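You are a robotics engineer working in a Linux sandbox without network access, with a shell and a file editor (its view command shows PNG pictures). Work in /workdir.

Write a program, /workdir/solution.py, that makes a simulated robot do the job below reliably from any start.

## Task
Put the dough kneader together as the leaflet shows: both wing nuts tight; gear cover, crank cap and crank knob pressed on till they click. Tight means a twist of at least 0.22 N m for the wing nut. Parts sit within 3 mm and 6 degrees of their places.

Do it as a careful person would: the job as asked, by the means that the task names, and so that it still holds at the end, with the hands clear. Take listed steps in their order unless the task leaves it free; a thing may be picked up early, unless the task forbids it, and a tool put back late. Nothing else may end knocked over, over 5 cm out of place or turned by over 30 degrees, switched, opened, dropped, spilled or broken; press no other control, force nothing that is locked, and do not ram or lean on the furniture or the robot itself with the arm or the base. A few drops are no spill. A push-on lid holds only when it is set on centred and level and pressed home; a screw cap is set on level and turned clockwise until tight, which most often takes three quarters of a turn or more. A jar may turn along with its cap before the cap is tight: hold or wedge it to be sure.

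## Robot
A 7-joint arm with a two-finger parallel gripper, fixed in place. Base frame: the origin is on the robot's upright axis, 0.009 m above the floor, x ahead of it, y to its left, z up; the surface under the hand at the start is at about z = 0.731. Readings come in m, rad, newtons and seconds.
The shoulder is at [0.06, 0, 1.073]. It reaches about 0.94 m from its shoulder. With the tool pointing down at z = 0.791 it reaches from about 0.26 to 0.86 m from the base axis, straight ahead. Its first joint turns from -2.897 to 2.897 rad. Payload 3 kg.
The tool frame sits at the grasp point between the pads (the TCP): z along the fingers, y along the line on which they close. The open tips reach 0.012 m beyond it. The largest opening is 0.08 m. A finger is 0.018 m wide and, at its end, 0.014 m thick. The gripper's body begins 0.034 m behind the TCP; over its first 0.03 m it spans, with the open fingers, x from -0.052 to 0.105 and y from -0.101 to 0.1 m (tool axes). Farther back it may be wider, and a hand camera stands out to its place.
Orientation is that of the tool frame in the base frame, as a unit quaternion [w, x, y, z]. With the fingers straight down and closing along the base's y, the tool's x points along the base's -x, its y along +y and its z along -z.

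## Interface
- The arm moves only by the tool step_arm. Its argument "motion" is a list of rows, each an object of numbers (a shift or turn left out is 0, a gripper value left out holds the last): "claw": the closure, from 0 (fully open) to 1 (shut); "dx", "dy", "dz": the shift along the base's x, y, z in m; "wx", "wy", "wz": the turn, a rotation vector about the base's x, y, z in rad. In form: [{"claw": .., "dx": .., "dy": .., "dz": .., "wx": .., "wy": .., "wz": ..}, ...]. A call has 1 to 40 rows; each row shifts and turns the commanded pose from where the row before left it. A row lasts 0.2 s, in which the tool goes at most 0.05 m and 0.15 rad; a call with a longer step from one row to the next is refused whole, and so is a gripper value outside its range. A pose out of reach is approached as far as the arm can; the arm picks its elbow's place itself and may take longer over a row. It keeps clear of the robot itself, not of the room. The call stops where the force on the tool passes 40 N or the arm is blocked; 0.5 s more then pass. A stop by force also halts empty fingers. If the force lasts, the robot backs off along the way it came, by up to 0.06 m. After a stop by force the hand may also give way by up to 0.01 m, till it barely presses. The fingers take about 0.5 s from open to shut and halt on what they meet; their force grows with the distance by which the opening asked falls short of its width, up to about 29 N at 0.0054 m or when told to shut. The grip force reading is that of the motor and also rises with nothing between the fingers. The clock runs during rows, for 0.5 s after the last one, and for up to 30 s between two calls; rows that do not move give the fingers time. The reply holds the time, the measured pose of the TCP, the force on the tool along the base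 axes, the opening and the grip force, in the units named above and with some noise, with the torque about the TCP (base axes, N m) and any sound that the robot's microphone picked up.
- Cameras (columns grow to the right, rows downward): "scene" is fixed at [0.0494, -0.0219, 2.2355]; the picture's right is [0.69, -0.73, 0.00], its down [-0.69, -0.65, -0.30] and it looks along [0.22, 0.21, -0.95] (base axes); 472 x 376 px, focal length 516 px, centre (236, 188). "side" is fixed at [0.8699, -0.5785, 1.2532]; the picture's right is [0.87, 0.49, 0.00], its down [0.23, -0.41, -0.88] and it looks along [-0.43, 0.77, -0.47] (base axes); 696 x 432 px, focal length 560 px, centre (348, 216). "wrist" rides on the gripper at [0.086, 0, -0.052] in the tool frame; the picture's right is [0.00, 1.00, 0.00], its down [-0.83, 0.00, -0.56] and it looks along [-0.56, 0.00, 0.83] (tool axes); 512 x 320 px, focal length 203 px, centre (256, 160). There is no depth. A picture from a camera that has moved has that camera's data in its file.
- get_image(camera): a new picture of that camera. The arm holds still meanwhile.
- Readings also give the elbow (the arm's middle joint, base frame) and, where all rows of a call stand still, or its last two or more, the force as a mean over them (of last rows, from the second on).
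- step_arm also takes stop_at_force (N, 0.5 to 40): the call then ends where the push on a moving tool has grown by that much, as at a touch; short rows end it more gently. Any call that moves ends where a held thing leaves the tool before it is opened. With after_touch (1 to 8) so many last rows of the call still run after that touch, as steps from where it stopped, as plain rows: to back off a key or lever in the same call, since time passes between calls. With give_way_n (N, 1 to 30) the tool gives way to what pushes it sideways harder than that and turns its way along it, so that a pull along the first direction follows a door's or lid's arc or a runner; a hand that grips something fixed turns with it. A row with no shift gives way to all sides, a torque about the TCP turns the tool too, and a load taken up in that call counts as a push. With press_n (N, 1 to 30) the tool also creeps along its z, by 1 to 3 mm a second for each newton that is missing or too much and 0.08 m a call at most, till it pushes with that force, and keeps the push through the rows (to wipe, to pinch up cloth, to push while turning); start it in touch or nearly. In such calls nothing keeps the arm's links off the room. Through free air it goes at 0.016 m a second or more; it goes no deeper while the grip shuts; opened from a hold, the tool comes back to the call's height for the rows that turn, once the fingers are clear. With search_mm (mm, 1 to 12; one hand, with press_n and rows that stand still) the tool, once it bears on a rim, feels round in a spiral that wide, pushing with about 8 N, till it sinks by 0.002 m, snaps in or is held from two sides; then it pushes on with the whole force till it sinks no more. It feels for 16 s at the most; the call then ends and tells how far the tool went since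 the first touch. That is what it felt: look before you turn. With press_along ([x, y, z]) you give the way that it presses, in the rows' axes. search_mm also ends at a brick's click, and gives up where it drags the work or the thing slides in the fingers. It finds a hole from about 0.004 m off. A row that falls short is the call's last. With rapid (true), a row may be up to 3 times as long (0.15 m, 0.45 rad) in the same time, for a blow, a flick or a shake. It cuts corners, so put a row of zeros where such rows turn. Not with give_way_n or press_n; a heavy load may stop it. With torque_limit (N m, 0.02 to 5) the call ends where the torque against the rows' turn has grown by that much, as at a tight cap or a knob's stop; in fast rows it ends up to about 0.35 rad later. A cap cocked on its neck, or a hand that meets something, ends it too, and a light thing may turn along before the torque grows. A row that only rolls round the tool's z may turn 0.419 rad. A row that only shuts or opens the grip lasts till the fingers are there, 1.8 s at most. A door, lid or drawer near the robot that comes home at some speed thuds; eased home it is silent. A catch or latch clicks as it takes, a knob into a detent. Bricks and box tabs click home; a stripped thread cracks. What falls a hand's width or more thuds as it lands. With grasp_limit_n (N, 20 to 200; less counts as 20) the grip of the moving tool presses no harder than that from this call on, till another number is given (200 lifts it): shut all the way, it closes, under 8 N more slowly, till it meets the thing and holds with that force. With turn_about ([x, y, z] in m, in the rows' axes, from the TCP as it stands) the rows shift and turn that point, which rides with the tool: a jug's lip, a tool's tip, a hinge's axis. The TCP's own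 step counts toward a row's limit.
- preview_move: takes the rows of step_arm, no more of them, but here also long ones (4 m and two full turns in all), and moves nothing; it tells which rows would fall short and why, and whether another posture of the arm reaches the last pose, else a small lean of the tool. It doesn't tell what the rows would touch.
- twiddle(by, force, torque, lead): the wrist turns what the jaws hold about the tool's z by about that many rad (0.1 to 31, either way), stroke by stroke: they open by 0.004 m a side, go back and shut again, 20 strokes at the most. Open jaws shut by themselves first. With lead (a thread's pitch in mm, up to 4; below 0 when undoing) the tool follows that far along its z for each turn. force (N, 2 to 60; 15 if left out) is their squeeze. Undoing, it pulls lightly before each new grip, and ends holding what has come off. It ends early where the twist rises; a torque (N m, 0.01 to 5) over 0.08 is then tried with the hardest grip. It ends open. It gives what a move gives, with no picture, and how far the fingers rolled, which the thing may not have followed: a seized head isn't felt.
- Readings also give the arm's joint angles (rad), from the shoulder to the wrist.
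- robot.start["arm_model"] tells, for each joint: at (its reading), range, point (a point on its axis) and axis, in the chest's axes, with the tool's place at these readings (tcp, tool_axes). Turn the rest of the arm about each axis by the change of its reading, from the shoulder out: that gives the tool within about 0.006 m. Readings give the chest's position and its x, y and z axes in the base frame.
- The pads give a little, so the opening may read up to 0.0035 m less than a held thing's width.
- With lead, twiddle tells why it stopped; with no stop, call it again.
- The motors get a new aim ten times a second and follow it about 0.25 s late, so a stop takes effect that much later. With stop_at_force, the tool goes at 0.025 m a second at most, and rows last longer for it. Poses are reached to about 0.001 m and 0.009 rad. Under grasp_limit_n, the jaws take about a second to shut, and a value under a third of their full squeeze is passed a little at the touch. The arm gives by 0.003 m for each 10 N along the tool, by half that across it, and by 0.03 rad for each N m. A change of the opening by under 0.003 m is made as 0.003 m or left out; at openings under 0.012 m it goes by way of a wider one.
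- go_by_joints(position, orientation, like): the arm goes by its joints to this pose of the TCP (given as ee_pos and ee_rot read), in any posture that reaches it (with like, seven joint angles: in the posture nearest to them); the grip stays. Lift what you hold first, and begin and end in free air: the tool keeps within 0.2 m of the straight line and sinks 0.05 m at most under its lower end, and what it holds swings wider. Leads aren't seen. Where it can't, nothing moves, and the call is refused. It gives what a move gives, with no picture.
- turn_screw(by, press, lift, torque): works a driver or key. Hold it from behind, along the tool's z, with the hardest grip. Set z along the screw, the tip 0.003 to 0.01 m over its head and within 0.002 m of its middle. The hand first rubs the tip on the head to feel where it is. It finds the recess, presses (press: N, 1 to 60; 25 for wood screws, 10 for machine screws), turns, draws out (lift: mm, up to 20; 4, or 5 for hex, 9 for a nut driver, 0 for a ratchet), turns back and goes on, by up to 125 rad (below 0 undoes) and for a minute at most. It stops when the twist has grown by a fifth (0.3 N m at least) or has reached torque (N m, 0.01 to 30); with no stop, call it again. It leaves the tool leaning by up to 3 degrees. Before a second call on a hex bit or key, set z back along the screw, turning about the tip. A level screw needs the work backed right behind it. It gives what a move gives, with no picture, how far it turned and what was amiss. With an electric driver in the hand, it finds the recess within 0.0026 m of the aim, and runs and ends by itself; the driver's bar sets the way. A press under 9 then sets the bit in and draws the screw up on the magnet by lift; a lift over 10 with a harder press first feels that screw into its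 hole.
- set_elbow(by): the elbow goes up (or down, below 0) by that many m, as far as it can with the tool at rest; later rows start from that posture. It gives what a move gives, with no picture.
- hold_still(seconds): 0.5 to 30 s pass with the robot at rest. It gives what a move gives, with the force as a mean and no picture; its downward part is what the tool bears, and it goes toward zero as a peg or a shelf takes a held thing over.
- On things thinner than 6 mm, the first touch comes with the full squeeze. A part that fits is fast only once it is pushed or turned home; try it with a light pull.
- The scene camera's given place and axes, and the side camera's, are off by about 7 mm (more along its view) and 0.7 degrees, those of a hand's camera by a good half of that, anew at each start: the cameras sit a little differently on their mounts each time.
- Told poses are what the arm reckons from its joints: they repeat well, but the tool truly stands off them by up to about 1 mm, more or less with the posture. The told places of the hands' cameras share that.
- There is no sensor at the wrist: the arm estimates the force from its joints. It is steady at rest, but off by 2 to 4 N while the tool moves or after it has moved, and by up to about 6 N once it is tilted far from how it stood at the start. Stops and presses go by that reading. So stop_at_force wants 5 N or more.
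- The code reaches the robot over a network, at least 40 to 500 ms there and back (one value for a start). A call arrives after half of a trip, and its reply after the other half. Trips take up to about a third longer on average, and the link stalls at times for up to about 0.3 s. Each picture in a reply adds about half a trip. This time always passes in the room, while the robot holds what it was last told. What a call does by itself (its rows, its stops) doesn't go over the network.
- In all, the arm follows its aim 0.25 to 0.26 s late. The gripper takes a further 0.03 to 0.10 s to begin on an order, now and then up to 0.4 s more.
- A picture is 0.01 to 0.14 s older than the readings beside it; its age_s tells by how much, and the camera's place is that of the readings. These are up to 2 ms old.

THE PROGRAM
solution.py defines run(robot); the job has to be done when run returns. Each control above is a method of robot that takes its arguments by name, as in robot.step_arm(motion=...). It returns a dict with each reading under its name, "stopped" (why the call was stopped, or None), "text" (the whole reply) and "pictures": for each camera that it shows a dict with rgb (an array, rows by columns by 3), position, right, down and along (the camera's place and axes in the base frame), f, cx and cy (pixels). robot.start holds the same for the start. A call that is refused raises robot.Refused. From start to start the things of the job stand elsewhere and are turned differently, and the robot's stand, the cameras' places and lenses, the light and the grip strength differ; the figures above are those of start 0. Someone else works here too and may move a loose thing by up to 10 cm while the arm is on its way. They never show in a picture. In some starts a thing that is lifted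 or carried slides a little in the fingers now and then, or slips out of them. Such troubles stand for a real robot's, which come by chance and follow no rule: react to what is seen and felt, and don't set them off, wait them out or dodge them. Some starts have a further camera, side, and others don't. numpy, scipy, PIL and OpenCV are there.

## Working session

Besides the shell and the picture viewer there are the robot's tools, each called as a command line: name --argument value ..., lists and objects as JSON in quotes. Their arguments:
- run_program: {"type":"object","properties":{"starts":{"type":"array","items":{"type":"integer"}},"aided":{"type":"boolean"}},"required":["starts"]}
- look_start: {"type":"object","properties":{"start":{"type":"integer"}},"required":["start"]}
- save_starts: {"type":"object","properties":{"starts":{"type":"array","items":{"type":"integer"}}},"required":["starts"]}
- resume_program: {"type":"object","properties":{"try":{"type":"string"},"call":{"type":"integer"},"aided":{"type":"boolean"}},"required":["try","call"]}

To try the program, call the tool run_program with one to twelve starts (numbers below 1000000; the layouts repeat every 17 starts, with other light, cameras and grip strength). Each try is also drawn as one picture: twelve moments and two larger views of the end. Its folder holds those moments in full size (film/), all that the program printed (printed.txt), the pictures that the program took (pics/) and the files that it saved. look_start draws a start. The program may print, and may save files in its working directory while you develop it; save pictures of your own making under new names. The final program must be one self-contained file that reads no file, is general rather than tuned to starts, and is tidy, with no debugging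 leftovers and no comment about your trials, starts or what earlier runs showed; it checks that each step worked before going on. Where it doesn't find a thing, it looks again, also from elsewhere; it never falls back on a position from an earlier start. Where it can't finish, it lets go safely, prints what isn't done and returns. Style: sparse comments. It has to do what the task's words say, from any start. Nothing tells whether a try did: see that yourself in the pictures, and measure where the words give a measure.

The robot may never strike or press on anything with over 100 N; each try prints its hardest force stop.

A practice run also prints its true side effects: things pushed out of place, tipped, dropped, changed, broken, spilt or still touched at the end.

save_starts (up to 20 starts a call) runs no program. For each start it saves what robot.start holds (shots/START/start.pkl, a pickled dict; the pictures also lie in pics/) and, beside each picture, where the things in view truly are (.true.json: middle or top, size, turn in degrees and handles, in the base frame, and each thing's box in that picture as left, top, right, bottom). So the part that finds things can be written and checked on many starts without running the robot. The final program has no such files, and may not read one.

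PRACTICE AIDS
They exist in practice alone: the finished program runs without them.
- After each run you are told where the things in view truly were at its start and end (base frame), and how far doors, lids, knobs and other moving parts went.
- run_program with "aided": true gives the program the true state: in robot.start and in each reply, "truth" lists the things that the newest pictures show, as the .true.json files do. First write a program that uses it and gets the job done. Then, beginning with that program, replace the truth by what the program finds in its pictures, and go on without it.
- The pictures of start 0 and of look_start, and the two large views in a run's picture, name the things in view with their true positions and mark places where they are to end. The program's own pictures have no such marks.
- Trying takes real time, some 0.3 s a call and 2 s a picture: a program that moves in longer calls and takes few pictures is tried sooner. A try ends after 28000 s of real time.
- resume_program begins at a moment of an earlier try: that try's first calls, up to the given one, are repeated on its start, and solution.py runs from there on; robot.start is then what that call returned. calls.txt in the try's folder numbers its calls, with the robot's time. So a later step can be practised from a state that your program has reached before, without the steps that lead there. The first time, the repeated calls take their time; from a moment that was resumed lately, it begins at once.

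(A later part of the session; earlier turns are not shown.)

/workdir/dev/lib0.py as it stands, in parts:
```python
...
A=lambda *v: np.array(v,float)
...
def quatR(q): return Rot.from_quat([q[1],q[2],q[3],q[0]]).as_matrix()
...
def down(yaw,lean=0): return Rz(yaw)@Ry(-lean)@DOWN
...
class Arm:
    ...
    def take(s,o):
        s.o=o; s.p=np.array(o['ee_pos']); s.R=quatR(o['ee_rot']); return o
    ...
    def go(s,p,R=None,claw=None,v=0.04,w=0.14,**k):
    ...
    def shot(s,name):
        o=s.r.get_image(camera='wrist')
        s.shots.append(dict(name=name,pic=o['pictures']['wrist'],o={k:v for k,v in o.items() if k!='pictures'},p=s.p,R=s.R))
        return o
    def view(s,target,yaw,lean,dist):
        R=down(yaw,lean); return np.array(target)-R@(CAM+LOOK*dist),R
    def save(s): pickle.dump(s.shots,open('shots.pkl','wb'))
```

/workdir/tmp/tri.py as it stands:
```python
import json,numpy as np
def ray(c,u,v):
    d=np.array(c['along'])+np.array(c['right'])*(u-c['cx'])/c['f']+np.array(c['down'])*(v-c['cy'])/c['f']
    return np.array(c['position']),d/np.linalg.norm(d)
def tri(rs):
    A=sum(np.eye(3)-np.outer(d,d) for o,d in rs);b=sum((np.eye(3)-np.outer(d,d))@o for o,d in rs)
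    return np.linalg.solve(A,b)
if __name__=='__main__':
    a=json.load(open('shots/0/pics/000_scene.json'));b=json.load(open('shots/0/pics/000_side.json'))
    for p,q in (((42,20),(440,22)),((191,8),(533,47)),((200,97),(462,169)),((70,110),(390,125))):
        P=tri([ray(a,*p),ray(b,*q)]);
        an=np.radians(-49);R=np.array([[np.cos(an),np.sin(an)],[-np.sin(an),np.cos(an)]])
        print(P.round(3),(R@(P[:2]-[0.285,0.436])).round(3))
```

```bash
cd /workdir && ls runs/003_start0 runs/003_start0/pics; grep -v "^{'name" runs/003_start0/printed.txt; head -5 runs/003_start0/calls.txt | cut -c1-400; cat > dev/mont.py <<'E'
import cv2,numpy as np,sys,pickle
def mont(ims,cols,out,scale=1,labels=None):
    ims=[cv2.resize(i,None,fx=scale,fy=scale,interpolation=cv2.INTER_CUBIC) if scale!=1 else i.copy() for i in ims]
    H=max(i.shape[0] for i in ims);W=max(i.shape[1] for i in ims)
    rows=(len(ims)+cols-1)//cols
    o=np.zeros((rows*H,cols*W,3),np.uint8)
    for k,i in enumerate(ims):
        r,c=divmod(k,cols);o[r*H:r*H+i.shape[0],c*W:c*W+i.shape[1]]=i
        if labels: cv2.putText(o,str(labels[k]),(c*W+3,r*H+14),0,0.5,(0,255,255),1,cv2.LINE_AA)
    cv2.imwrite(out,o)
if __name__=='__main__':
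    mont([cv2.imread(f) for f in sys.argv[3:]],int(sys.argv[1]),'/workdir/tmp/a.png',float(sys.argv[2]),[f.split('/')[-1][:-4] for f in sys.argv[3:]])
E
python3 - <<'E'
import sys;sys.path.insert(0,'dev')
from mont import *
S=pickle.load(open('runs/003_start0/shots.pkl','rb'))
print(S[0]['o']['taken'],{k:v for k,v in S[0]['pic'].items() if k!='rgb'})
mont([s['pic']['rgb'][:,:,::-1] for s in S[1:]],3,'tmp/a.png')
E
```

```text
runs/003_start0:
calls.txt
film
film.png
pics
printed.txt
shots.pkl
solution.py

runs/003_start0/pics:
000_scene.json
000_scene.png
000_side.json
000_side.png
000_wrist.json
000_wrist.png
002_wrist.json
002_wrist.png
004_wrist.json
004_wrist.png
007_wrist.json
007_wrist.png
009_wrist.json
009_wrist.png
011_wrist.json
011_wrist.png
014_wrist.json
014_wrist.png
016_wrist.json
016_wrist.png
018_wrist.json
018_wrist.png
021_wrist.json
021_wrist.png
023_wrist.json
023_wrist.png
025_wrist.json
025_wrist.png
027_wrist.json
027_wrist.png
030_wrist.json
030_wrist.png
/workdir/runs/003_start0 ['.link', 'solution.py', 'printed.txt', 'pics'] ['Refused', 'start']
[-0.59945901 -0.65381401  0.46171001]
t: 3.0
ee_pos: [0.3301, 0.6845, 0.9922]
ee_rot: [0.213, -0.39, 0.891, 0.091]
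ft_force: [0.1, 0.7, 0.6]
ft_torque: [-0.11, 0.03, 0.01]
grip_width: 0.0801
grasp_force: 0.1
joint angles: [0.962, 0.494, 0.274, 1.74, -0.576, 0.548, 0.791]
elbow: [0.1671, 0.1929, 1.3139]
joints allow a turn about the tool's z of: [2.094, -4.712]
chest position: [-0.0001, -0.0002, 1.0732]
chest axes: [[1.0, 0.0, 0.0], [0.0, 1.0, 0.0001], [0.0, -0.0001, 1.0]] dict_keys(['stopped', 'text', 't', 'ee_pos', 'ee_rot', 'ft_force', 'ft_torque', 'grip_width', 'grasp_force', 'joint angles', 'elbow', "joints allow a turn about the tool's z of", 'chest position', 'chest axes', 'truth', 'pictures']) []
taken dict_keys(['stopped', 'text', 'taken', 'truth', 'pictures'])
1 3.0 s step_arm
2 3.0 s get_image
3 4.8 s step_arm
4 4.9 s get_image
5 6.4 s step_arm
 {'position': array([0.2599, 0.6114, 1.0011]), 'right': array([-0.7356,  0.6775, -0.0037]), 'down': array([0.3262, 0.359 , 0.8745]), 'along': array([ 0.5938,  0.642 , -0.485 ]), 'f': 203.3, 'cx': 256.0, 'cy': 160.0, 'age_s': 0.017}
```

View /workdir/tmp/a.png

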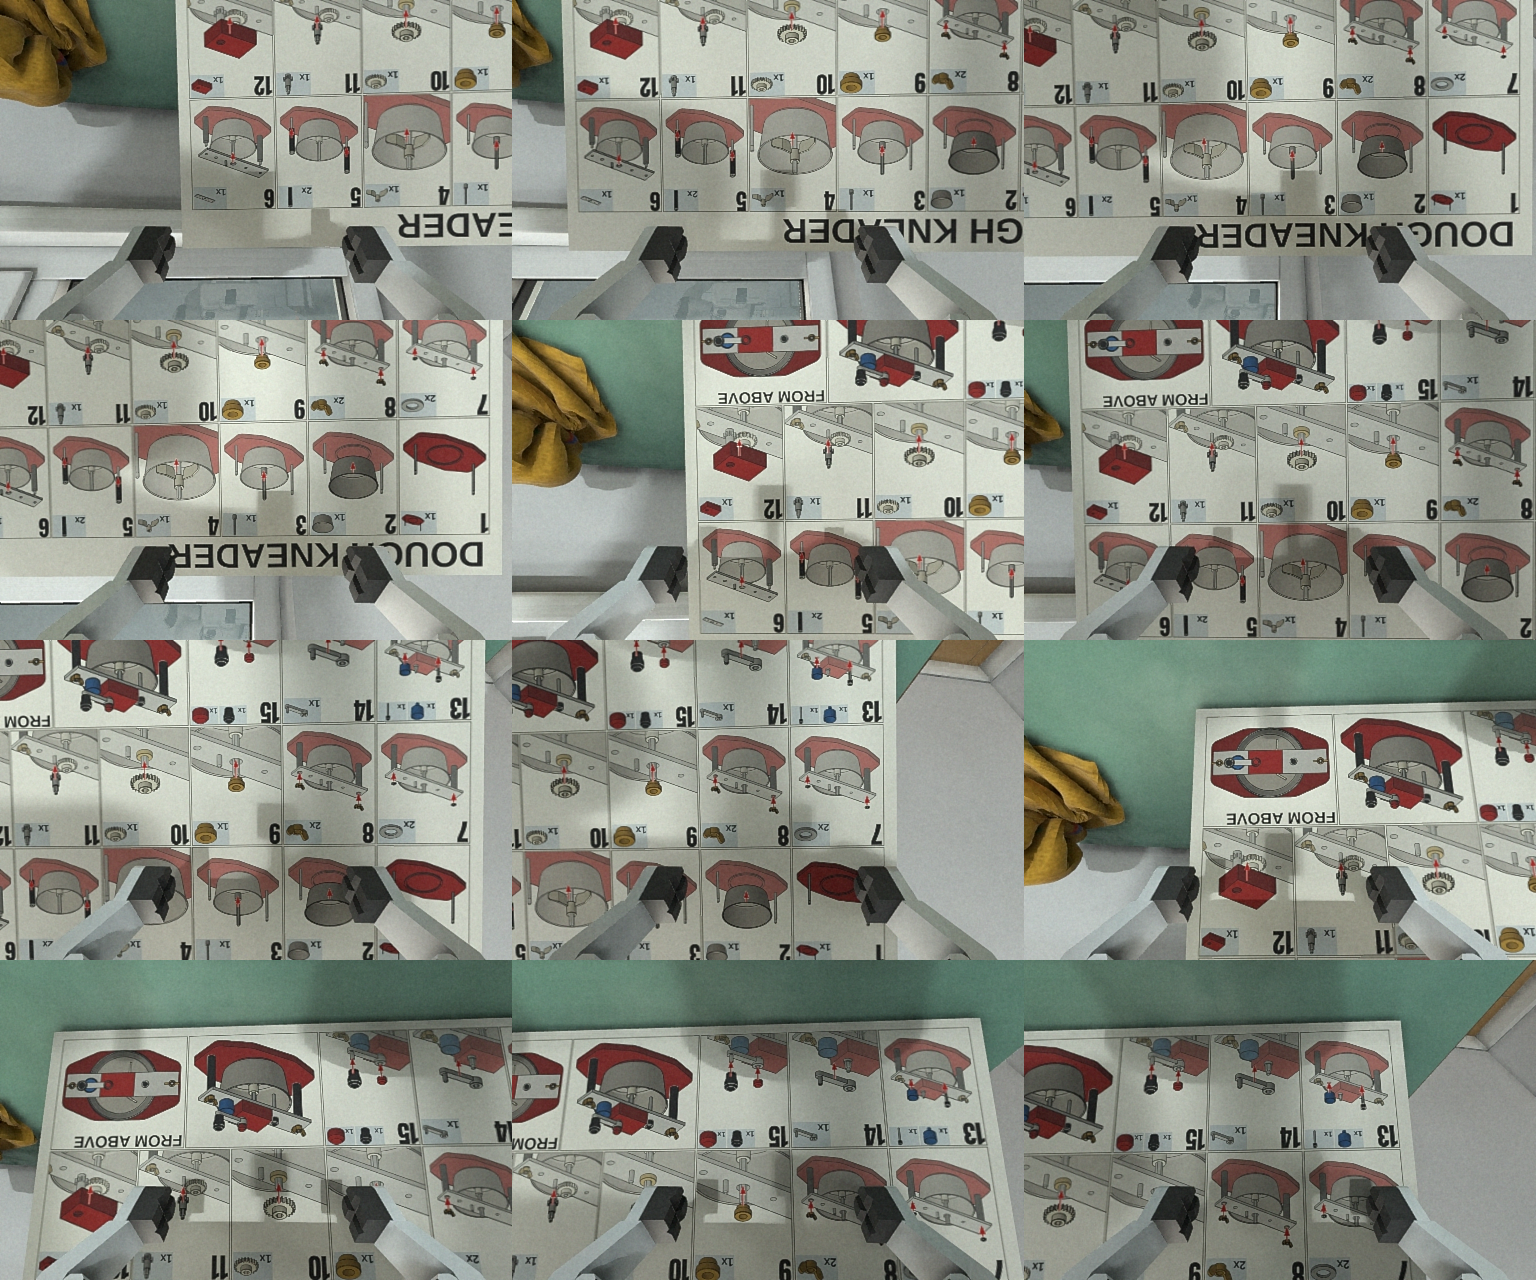

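```bash
cd /workdir && python3 - <<'E'
import sys;sys.path.insert(0,'dev')
from mont import *
S=pickle.load(open('runs/003_start0/shots.pkl','rb'))
I=[s['pic']['rgb'][::-1,::-1,::-1] for s in S[1:]]
mont([I[1][105:235,0:460],I[5][110:245,0:460],I[10][120:260,20:512],I[9][120:250,0:470]],1,'tmp/a.png',3)
E
```

```text
(no output)
```

View /workdir/tmp/a.png

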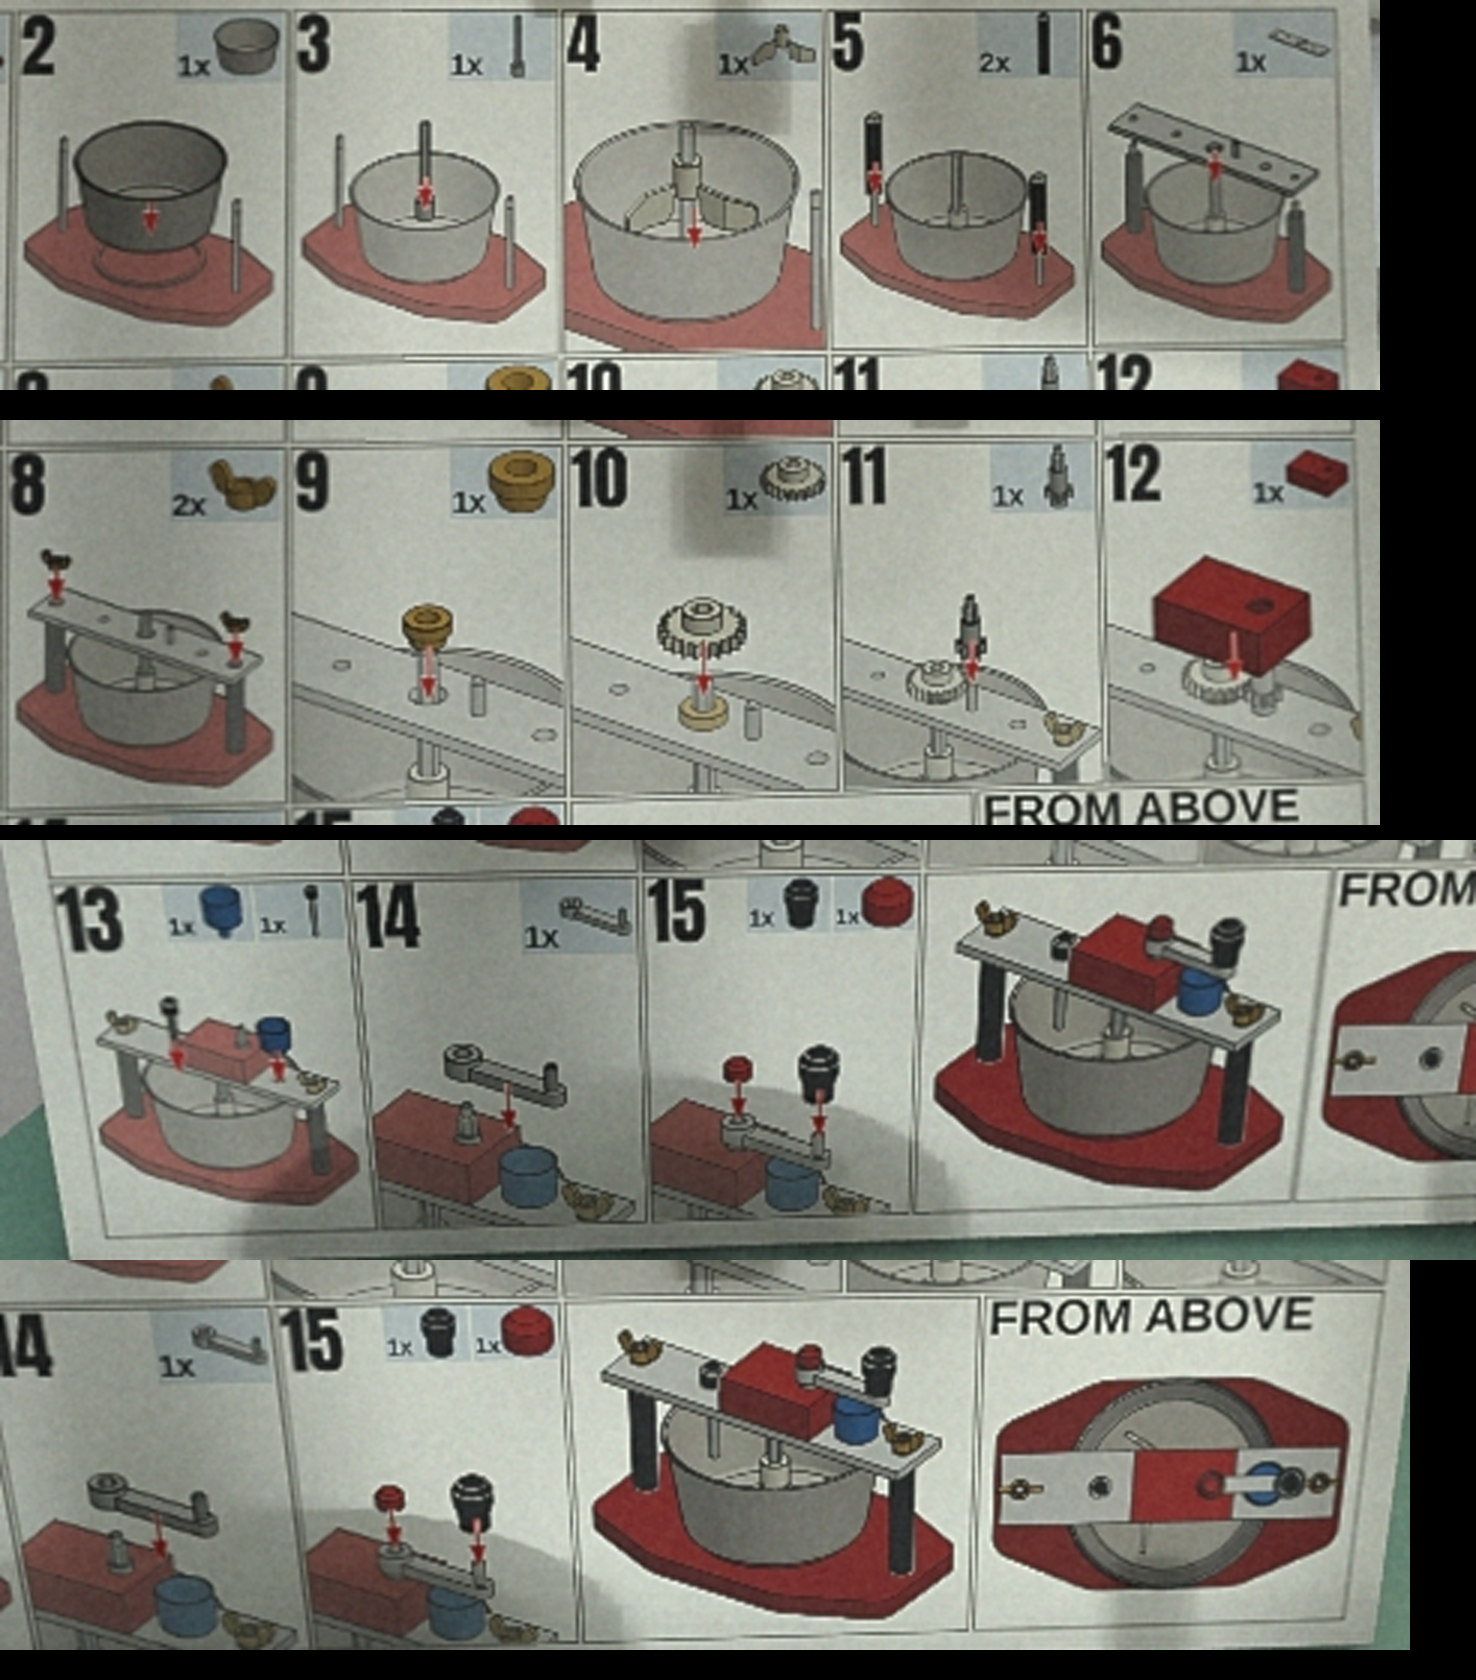

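```bash
cd /workdir && python3 - <<'E'
import sys;sys.path.insert(0,'dev')
from mont import *
from lib0 import *
I=[]
for i in range(17):
    s=pickle.load(open(f'shots/{i}/start.pkl','rb'));w=s['pictures']['wrist']
    R=quatR(s['ee_rot']);
    Rm=np.array(s['arm_model']['tool_axes']).T; pm=np.array(s['arm_model']['tcp'])+s['chest position']
    print(i,(R.T@(w['position']-s['ee_pos'])*1000).round(1),(Rm.T@w['right']).round(4),(Rm.T@w['along']).round(4),w['f'],w['cx'],w['cy'],((pm-s['ee_pos'])*1000).round(1))
    I.append(w['rgb'][205:320,70:440,::-1])
mont(I[:12],2,'tmp/a.png',2,list(range(17)))
E
```

```text
0 [ 86.3   1.9 -53.6] [6.e-04 1.e+00 4.e-04] [-5.624e-01  1.000e-04  8.268e-01] 203.3 256.0 160.0 [0.  0.  0.1]
1 [ 86.5   1.8 -53.8] [9.0e-04 1.0e+00 1.2e-03] [-5.642e-01 -5.000e-04  8.256e-01] 203.3 256.0 160.0 [-0.2  0.4  0. ]
2 [ 86.3   1.8 -53.3] [9.e-04 1.e+00 3.e-04] [-5.622e-01  3.000e-04  8.270e-01] 203.3 256.0 160.0 [ 0.1  0.  -0.1]
3 [ 86.2   2.  -53.7] [8.e-04 1.e+00 6.e-04] [-5.611e-01 -1.000e-04  8.277e-01] 203.3 256.0 160.0 [ 0.1 -0.1 -0.3]
4 [ 86.5   1.6 -53.7] [0.e+00 1.e+00 3.e-04] [-5.620e-01 -1.000e-04  8.272e-01] 203.3 256.0 160.0 [-0.3  0.  -0.1]
5 [ 86.7   1.6 -53.9] [-8.e-04  1.e+00  6.e-04] [-5.634e-01 -8.000e-04  8.262e-01] 203.3 256.0 160.0 [-0.2 -0.1  0.1]
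6 [ 86.2   1.5 -53.6] [-7.e-04  1.e+00 -5.e-04] [-5.609e-01 -1.000e-04  8.278e-01] 203.3 256.0 160.0 [ 0.2 -0.2 -0. ]
7 [ 86.1   1.7 -53.8] [-2.e-04  1.e+00  9.e-04] [-0.5626 -0.0009  0.8268] 203.3 256.0 160.0 [ 0.1 -0.3  0.2]
8 [ 86.4   1.6 -54. ] [7.0e-04 1.0e+00 1.3e-03] [-5.616e-01 -7.000e-04  8.274e-01] 203.3 256.0 160.0 [ 0.  -0.1  0.2]
9 [ 86.8   1.5 -53.8] [2.0e-04 1.0e+00 1.2e-03] [-5.611e-01 -8.000e-04  8.277e-01] 203.3 256.0 160.0 [-0.2 -0.4  0.1]
10 [ 86.5   1.9 -53.9] [-3.0e-04  1.0e+00 -1.8e-03] [-0.5623  0.0013  0.8269] 203.3 256.0 160.0 [0.3 0.1 0.2]
11 [ 86.4   1.8 -53.9] [-5.e-04  1.e+00 -9.e-04] [-5.614e-01  5.000e-04  8.275e-01] 203.3 256.0 160.0 [-0.3 -0.1  0.2]
12 [ 86.3   1.7 -53.6] [-5.e-04  1.e+00 -1.e-04] [-5.621e-01 -2.000e-04  8.270e-01] 203.3 256.0 160.0 [ 0.1  0.2 -0.1]
13 [ 86.6   1.8 -54. ] [-1.e-04  1.e+00 -7.e-04] [-5.627e-01  4.000e-04  8.268e-01] 203.3 256.0 160.0 [0.  0.  0.1]
14 [ 86.3   1.6 -53.5] [2.e-04 1.e+00 8.e-04] [-5.622e-01 -6.000e-04  8.270e-01] 203.3 256.0 160.0 [ 0.2 -0.2 -0.1]
15 [ 86.3   1.6 -53.5] [4.0e-04 1.0e+00 1.5e-03] [-0.5621 -0.001   0.827 ] 203.3 256.0 160.0 [ 0.3 -0.1 -0.2]
16 [ 86.3   1.5 -53.8] [-7.0e-04  1.0e+00 -1.1e-03] [-5.629e-01  6.000e-04  8.266e-01] 203.3 256.0 160.0 [ 0.1  0.1 -0. ]
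```

View /workdir/tmp/a.png

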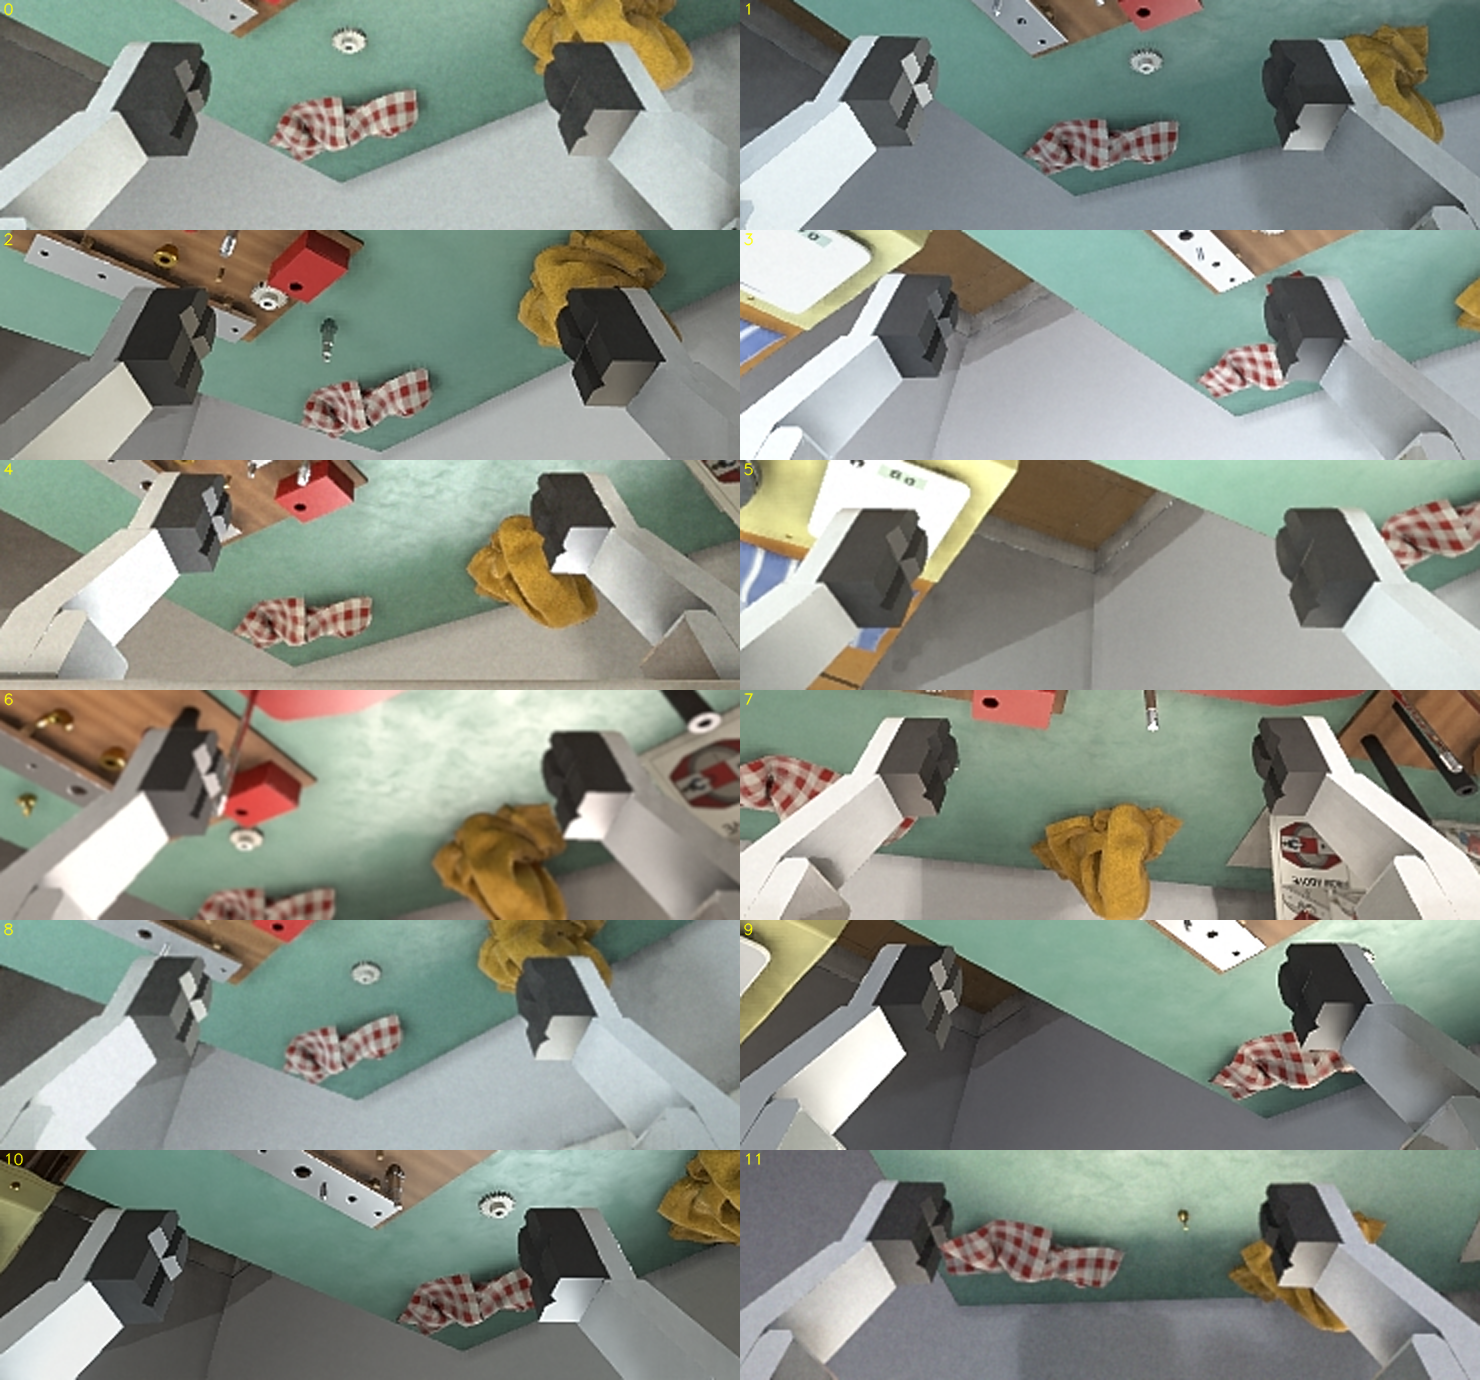

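```bash
cd /workdir && python3 - <<'E'
import sys;sys.path.insert(0,'tmp')
from tri import *
a=json.load(open('shots/0/pics/000_scene.json'));b=json.load(open('shots/0/pics/000_side.json'))
for n,p,q in (('knob',(315,192),(377,262)),('cap',(335,194),(386,286)),('bush',(355.5,195.5),(398,308)),('cover',(345,160),(460,280)),('nut',(402,201),(423,385)),('hold',(177,210),(298,168)),('peg',(356,172),(438,299))):
    print(n,tri([ray(a,*p),ray(b,*q)]).round(3))
E
cat dev/lib0.py > solution.py; cat >> solution.py <<'E'
def run(robot):
    a=Arm(robot); t0=time.time()
    T={}
    for t in robot.start['truth']: T[t['name']]=A(*t['centre'][:2],t['foot_top_z'][1])
    b=T['brass bush']; ex=A(np.cos(-0.855),np.sin(-0.855),0); ey=A(-ex[1],ex[0],0)
    def to(p,yaw,lean=0):
        y0=a.cy
        n=int(abs(yaw-y0)//2)+1; p0=a.p.copy()
        for k in range(1,n+1): a.go(p0+(p-p0)*k/n,down(y0+(yaw-y0)*k/n,lean),v=0.1,w=0.4,rapid=True)
        a.cy=yaw
    a.cy=0
    for c in (b,T['kneader base']*A(1,1,0)+A(0,0,0.74)):
        az=np.arctan2(c[1],c[0]-0.06)
        for dy,lean in ((-1.6,0),(-0.8,-0.4),(0,0),(0,-0.5),(0.8,0.15),(1.6,0),(2.4,-0.4),(3.14,0)):
            p,R=a.view(c,az+dy,lean,0.33); to(p,az+dy,lean); a.shot('cal')
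    print(time.time()-t0)
    L=[('post',T['kneader base']+A(np.cos(-0.785),np.sin(-0.785),0)*0.12),('crank',T['kneader crank']),('washer',T['post washer']+A(0,0,0.01)),('nut',T['wing nut']),('cap',b-ex*0.055+A(0,0,0.025)),('bush',b+A(0,0,0.02)),('bridge',T['kneader bridge']),('pinion',T['steel pinion']),('cover',b-ex*0.09+ey*0.13+A(0,0,0.025)),('gear',T['large gear']),
       ('sleeve',T['pillar sleeve']+A(0,0,0.02)),('shaft',T['drive shaft']),('rod',T['breaker rod']),('dripper',T['water dripper']+A(0,0,0.02)),('blade',T['dough blade']),('bowl',T['kneader bowl'])]
    for n,c in L:
        az=np.arctan2(c[1],c[0]-0.06)
        to(A(*a.p[:2],0.93),a.cy); to(A(*c[:2],0.93),az-1.57)
        for dy in (-1.57,0,1.57,3.14):
            to(c+A(0,0,0.022),az+dy); a.take(robot.hold_still(seconds=0.5)); a.shot(n); a.shots[-1]['q']=a.o['joint angles']
        print(n,time.time()-t0,a.o['t'],a.o['joint angles'])
    a.save()
E
```

```text
knob [0.542 0.118 0.758]
cap [0.58  0.071 0.752]
bush [0.62  0.024 0.755]
cover [0.68  0.118 0.768]
nut [ 0.705 -0.088  0.746]
hold [0.218 0.377 0.758]
peg [0.669 0.067 0.764]
```

run_program --starts '[0]' --aided true

```text
start 0: the program ran to its end; ended at 282 s after 289 calls; force stops 0; side effects: none; picture: runs/004_start0/film.png
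truly, at the start (base frame, m): kneader base middle [0.422, 0.288, 0.802], turned -45.0 degrees; kneader bowl middle [0.219, 0.653, 0.784], turned 132.0 degrees; drive shaft middle [0.285, 0.436, 0.804], turned -49.0 degrees; dough blade middle [0.028, 0.505, 0.764], turned 132.0 degrees; pillar sleeve middle [0.384, 0.521, 0.791], turned -49.0 degrees; pillar sleeve middle [0.335, 0.479, 0.791], turned -49.0 degrees; kneader bridge middle [0.677, -0.012, 0.765], turned 41.0 degrees; post washer middle [0.458, 0.044, 0.747], turned -49.0 degrees; post washer middle [0.494, 0.002, 0.747], turned -49.0 degrees; brass bush middle [0.624, 0.035, 0.747], turned -49.0 degrees; large gear middle [0.84, 0.206, 0.74], turned -123.0 degrees; steel pinion middle [0.587, 0.143, 0.767], turned -78.0 degrees; kneader crank middle [0.355, 0.117, 0.744], turned 136.0 degrees; breaker rod middle [0.16, 0.414, 0.779], turned -49.0 degrees; water dripper middle [0.105, 0.458, 0.761], turned 4.0 degrees; wing nut middle [0.498, -0.075, 0.742], turned 22.0 degrees
truly, at the end (base frame, m): kneader base middle [0.42, 0.286, 0.802], turned -47.0 degrees; kneader bowl middle [0.219, 0.653, 0.784], turned 132.0 degrees; drive shaft middle [0.285, 0.436, 0.804], turned -49.0 degrees; dough blade middle [0.028, 0.505, 0.764], turned 132.0 degrees; pillar sleeve middle [0.384, 0.521, 0.791], turned -49.0 degrees; pillar sleeve middle [0.335, 0.479, 0.791], turned -49.0 degrees; kneader bridge middle [0.677, -0.012, 0.765], turned 41.0 degrees; post washer middle [0.458, 0.044, 0.747], turned -49.0 degrees; post washer middle [0.494, 0.002, 0.747], turned -49.0 degrees; brass bush middle [0.624, 0.035, 0.747], turned -49.0 degrees; large gear middle [0.84, 0.206, 0.74], turned -123.0 degrees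; steel pinion middle [0.587, 0.143, 0.767], turned -78.0 degrees; kneader crank middle [0.358, 0.196, 0.744], turned 122.0 degrees; breaker rod middle [0.16, 0.414, 0.779], turned -49.0 degrees; water dripper middle [0.105, 0.458, 0.761], turned 4.0 degrees; wing nut middle [0.498, -0.075, 0.742], turned 22.0 degrees
26.20672345161438
post 37.907501220703125 47.6 [0.592, 0.126, -0.161, 2.433, 0.033, 0.583, -3.157]
crank 49.83897376060486 62.2 [-0.702, 0.33, 0.782, 2.817, -1.216, 0.25, -2.258]
washer 63.499157428741455 81.0 [-1.15, 0.672, 0.967, 2.478, -1.196, 0.586, -2.316]
nut 75.26617527008057 96.8 [-2.738, -0.415, 2.683, 2.515, 0.648, 0.309, -3.616]
cap 86.61355113983154 112.0 [-2.609, -0.476, 2.789, 2.257, 0.363, 0.457, -3.395]
bush 97.71557855606079 126.6 [-2.611, -0.576, 2.702, 2.131, 0.48, 0.527, -3.464]
bridge 108.17964100837708 141.3 [-2.576, -0.737, 2.539, 1.909, 0.628, 0.696, -3.533]
pinion 119.43925309181213 157.5 [-2.145, -0.565, 2.449, 2.196, 0.656, 0.592, -3.588]
cover 130.39620995521545 172.9 [-2.155, -0.84, 2.405, 1.836, 0.787, 0.787, -3.616]
gear 144.03995370864868 192.2 [-2.777, -1.426, 2.791, 0.524, 0.377, 1.218, -2.037]
sleeve 156.42933821678162 209.1 [-1.241, -0.443, 2.29, 2.189, 0.506, 0.724, -3.487]
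shaft 166.06464982032776 223.3 [-1.417, -0.166, 2.525, 2.429, 0.176, 0.581, -3.269]
rod 176.63261151313782 237.8 [-1.386, -0.133, 2.747, 2.644, 0.157, 0.377, -3.255]
dripper 187.0331892967224 252.3 [-1.375, -0.251, 2.876, 2.525, 0.171, 0.377, -3.26]
blade 197.7954614162445 266.9 [-1.216, -0.361, 2.876, 2.367, 0.229, 0.433, -3.304]
bowl 209.16219305992126 282.3 [-1.538, -0.681, 2.831, 1.703, 0.269, 0.81, -3.304]
```

```bash
cd /workdir && python3 - <<'E'
import sys;sys.path.insert(0,'dev')
from mont import *
S=pickle.load(open('runs/004_start0/shots.pkl','rb'))
S2=S[16:]
I=[s['pic']['rgb'][::-1,::-1,::-1][60:260,156:356] for s in S2]
mont(I[:32],8,'tmp/a.png',1,[s['name'] for s in S2])
mont(I[32:],8,'tmp/b.png',1,[s['name'] for s in S2[32:]])
E
```

```text
(no output)
```

View /workdir/tmp/a.png

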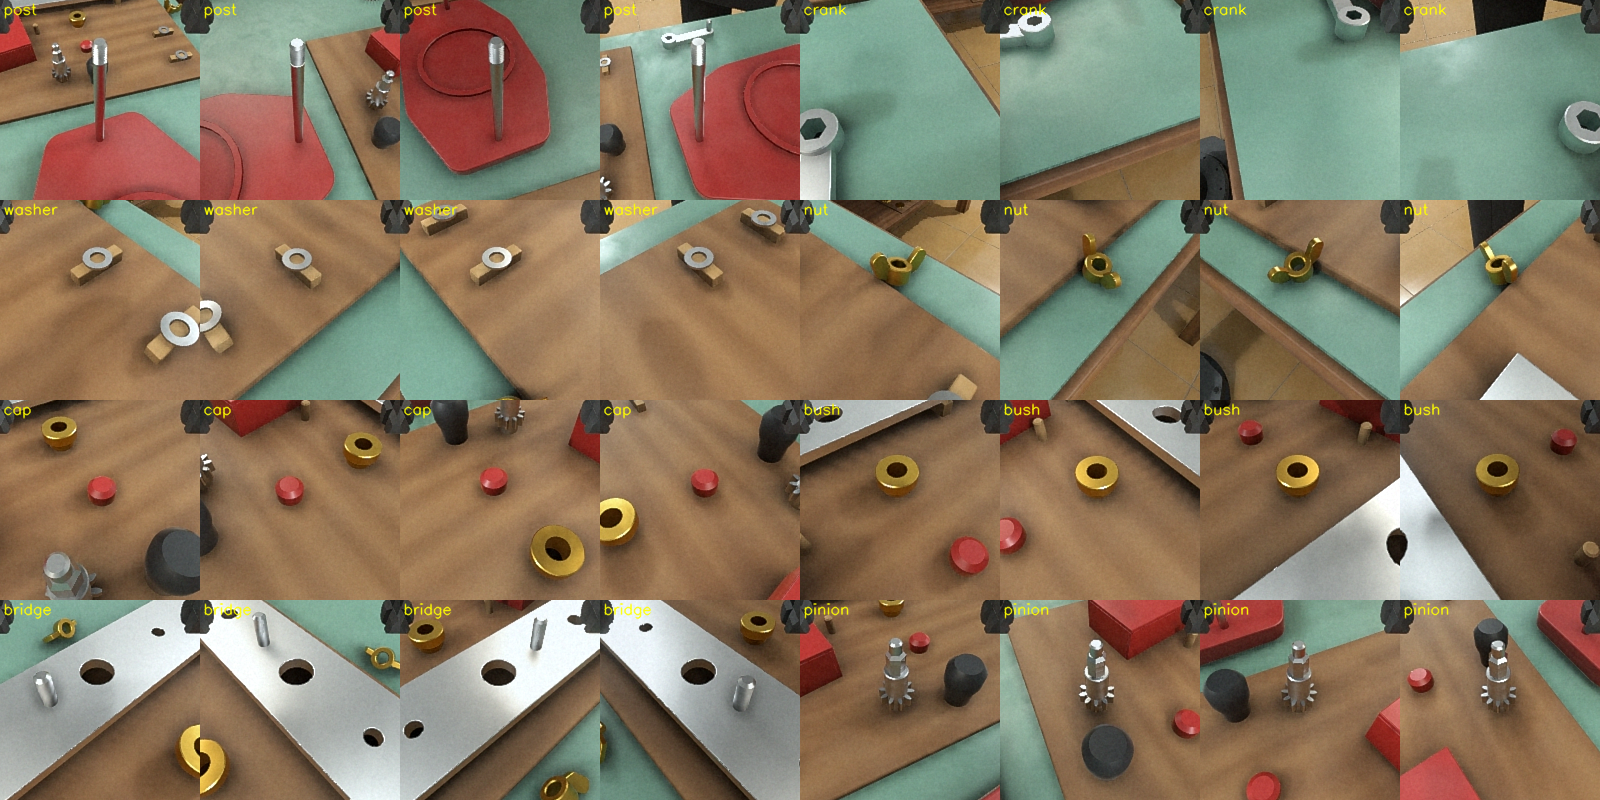

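View /workdir/tmp/b.png

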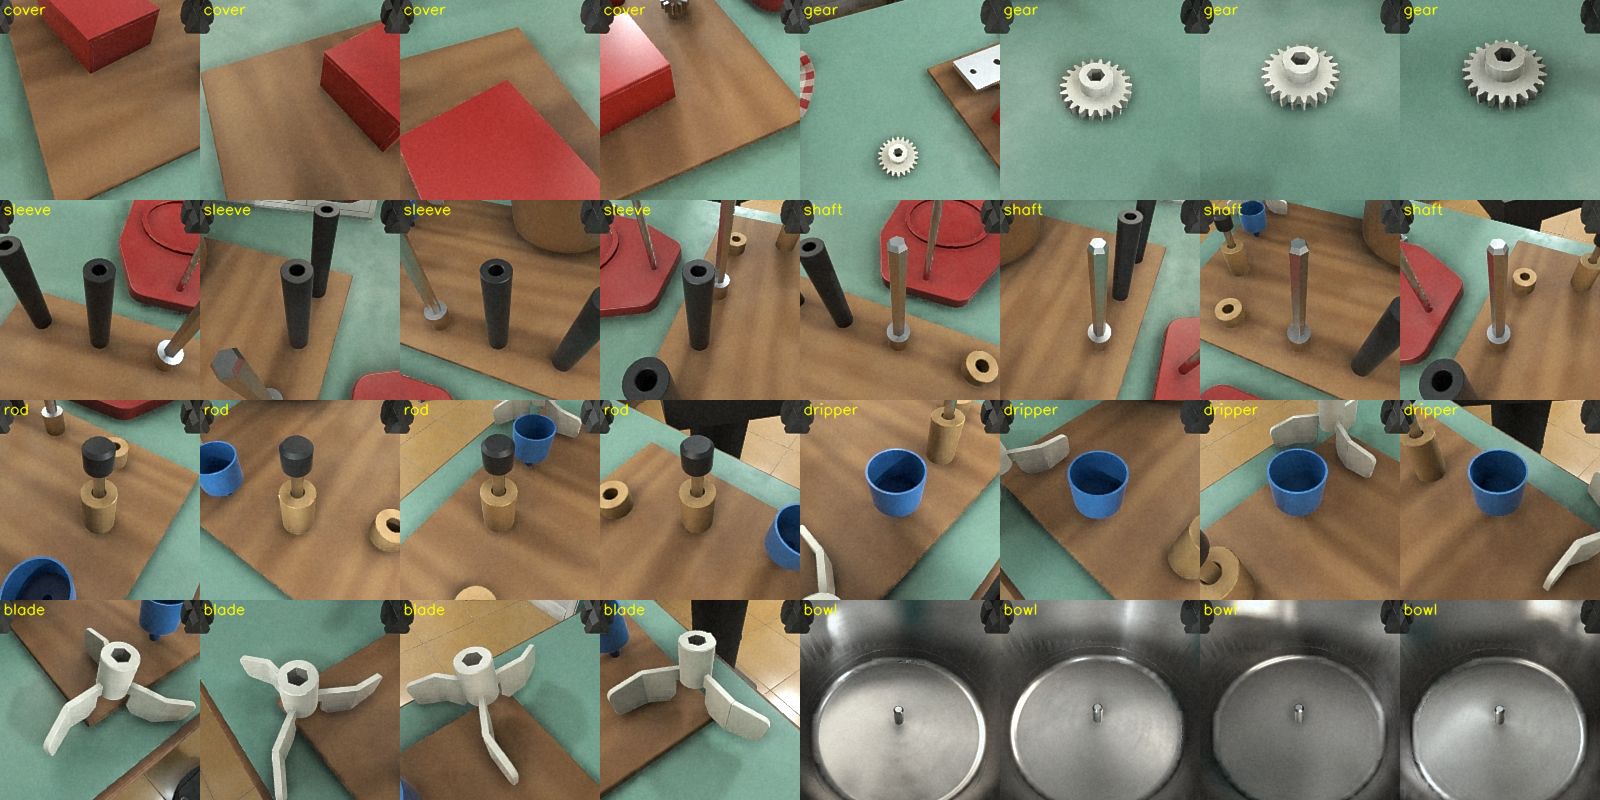

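```bash
cd /workdir && grep STOP runs/004_start0/printed.txt; cat > dev/ba.py <<'E'
import sys;sys.path.insert(0,'dev')
from mont import *
from lib0 import *
from scipy.optimize import least_squares
S=pickle.load(open('runs/004_start0/shots.pkl','rb'))
def pose(s):
    p=s['pic'];M=np.c_[p['right'],p['down'],p['along']];u,_,vt=np.linalg.svd(M);return u@vt,np.array(p['position'])
off=np.array([s['R'].T@(pose(s)[1]-s['p']) for s in S[16:]]);print(off.mean(0),off.std(0))
rv=Rot.from_matrix([s['R'].T@pose(s)[0] for s in S[16:]]);print(rv.mean().as_matrix().round(5),(rv*rv.mean().inv()).as_rotvec().std(0))
sift=cv2.SIFT_create(contrastThreshold=0.015,enable_precise_upscale=True)
F=[sift.detectAndCompute(cv2.cvtColor(s['pic']['rgb'],cv2.COLOR_RGB2GRAY),None) for s in S]
P=[pose(s) for s in S]
Rs=np.array([p[0] for p in P]);Ts=np.array([p[1] for p in P])
def rays(x,i,uv):
    n=(uv-[255.5+x[8],159.5+x[9]])/(203.3+x[6]); n=n*(1+x[7]*(n**2).sum(1,keepdims=True))
    d=np.c_[n,np.ones(len(n))]@Rot.from_rotvec(x[3:6]).as_matrix().T
    d=np.einsum('nij,nj->ni',Rs[i],d);return Ts[i]+Rs[i]@x[:3],d/np.linalg.norm(d,axis=1,keepdims=True)
def res(x,M,full=False):
    o1,d1=rays(x,M[:,0].astype(int),M[:,2:4]);o2,d2=rays(x,M[:,1].astype(int),M[:,4:6])
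    n=np.cross(d1,d2);nn=np.linalg.norm(n,axis=1);b=o2-o1
    t1=(np.cross(b,d2)*n).sum(1)/nn**2;t2=(np.cross(b,d1)*n).sum(1)/nn**2
    r=(b*n).sum(1)/nn/np.hypot(t1,t2)*203
    return (r,t1,t2,o1+d1*t1[:,None]) if full else r
M=[];bf=cv2.BFMatcher()
for i in range(len(S)):
    for j in range(i+1,len(S)):
        for m,n in bf.knnMatch(F[i][1],F[j][1],k=2):
            if m.distance<0.65*n.distance and F[i][0][m.queryIdx].size<6 and F[j][0][m.trainIdx].size<6: M.append((i,j,*F[i][0][m.queryIdx].pt,*F[j][0][m.trainIdx].pt))
M=np.array(M);r,t1,t2,X=res(np.zeros(10),M,True)
M=M[(abs(r)<5)&(t1>0.1)&(t2>0.1)&(X[:,2]>0.7)&(X[:,2]<1.0)];print(len(M))
for free in ([0,1,2,3,4,5],list(range(8)),list(range(10))):
    def f(y):
        x=np.zeros(10);x[free]=y;return res(x,M)
    o=least_squares(f,np.zeros(len(free)),loss='cauchy',f_scale=0.3,x_scale='jac')
    print(o.x.round(5),np.median(abs(o.fun)),o.cost)
E
time python3 dev/ba.py
```

```text
[ 0.08639576  0.00167796 -0.05372407] [0.00014951 0.00016907 0.00016546]
[[ 6.3000e-04 -8.2685e-01 -5.6243e-01]
 [ 1.0000e+00  4.8000e-04  4.0000e-04]
 [-6.0000e-05 -5.6243e-01  8.2685e-01]] [0.00069976 0.00089269 0.00077843]
1087
[-3.11e-03  2.00e-05  7.57e-03  3.85e-03  1.43e-03 -5.40e-04] 0.4638163719132053 99.31380538954826
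[-3.00000e-03 -7.80000e-04  6.41000e-03  1.69000e-03  1.16000e-03
 -5.40000e-04  1.31011e+00  1.50000e-04] 0.4545038626134577 98.80890660968008
[-2.95000e-03 -9.10000e-04  6.36000e-03  2.20000e-03  1.32000e-03
 -6.50000e-04  1.35472e+00  1.40000e-04  7.36900e-02 -1.95210e-01] 0.4602597084228777 98.79165258638777
real	0m7.565s
user	0m12.656s
sys	0m0.686s
```

```bash
cd /workdir && cat > dev/meas.py <<'E'
import sys;sys.path.insert(0,'/workdir/dev')
from mont import *
from lib0 import *
S=pickle.load(open('/workdir/runs/004_start0/shots.pkl','rb'))
X=np.array([-3.11e-03,2.00e-05,7.57e-03,3.85e-03,1.43e-03,-5.40e-04])
def pose(s):
    p=s['pic'];M=np.c_[p['right'],p['down'],p['along']];u,_,vt=np.linalg.svd(M);R=u@vt
    return R@Rot.from_rotvec(X[3:]).as_matrix(),np.array(p['position'])+R@X[:3]
def plane(s,o,ex,ey,w,h,res):
    R,t=pose(s);u=np.arange(-w,w,res);v=np.arange(h,-h,-res)
    P=o+u[None,:,None]*ex+v[:,None,None]*ey
    c=(P-t)@R;m=(c[...,:2]/c[...,2:]*203.3+[255.5,159.5]).astype(np.float32)
    return cv2.remap(s['pic']['rgb'][:,:,::-1].copy(),m,None,cv2.INTER_CUBIC)
def grid(im,w,h,res,step):
    im=im.copy()
    for x in np.arange(-int(w/step),int(w/step)+1):
        for y in np.arange(-int(h/step),int(h/step)+1):
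            cv2.circle(im,(int(round((x*step+w)/res)),int(round((h-y*step)/res))),1 if x%5==0 and y%5==0 else 0,(255,255,0) if x and y else (255,0,255),-1)
    return im
def ax(d): a=np.radians(d);return A(np.cos(a),np.sin(a),0),A(-np.sin(a),np.cos(a),0)
if __name__=='__main__':
    I=[]
    I.append(grid(np.median([plane(s,A(.422,.288,.745),*ax(-45),.16,.1,.00022) for s in S[8:16]],0).astype(np.uint8),.16,.1,.00022,.01))
    I.append(grid(np.median([plane(s,A(.677,-.012,.759),*ax(41),.16,.04,.00022) for s in S[0:8]],0).astype(np.uint8),.16,.04,.00022,.01))
    mont(I,1,'tmp/a.png')
E
python3 dev/meas.py
```

```text
(no output)
```

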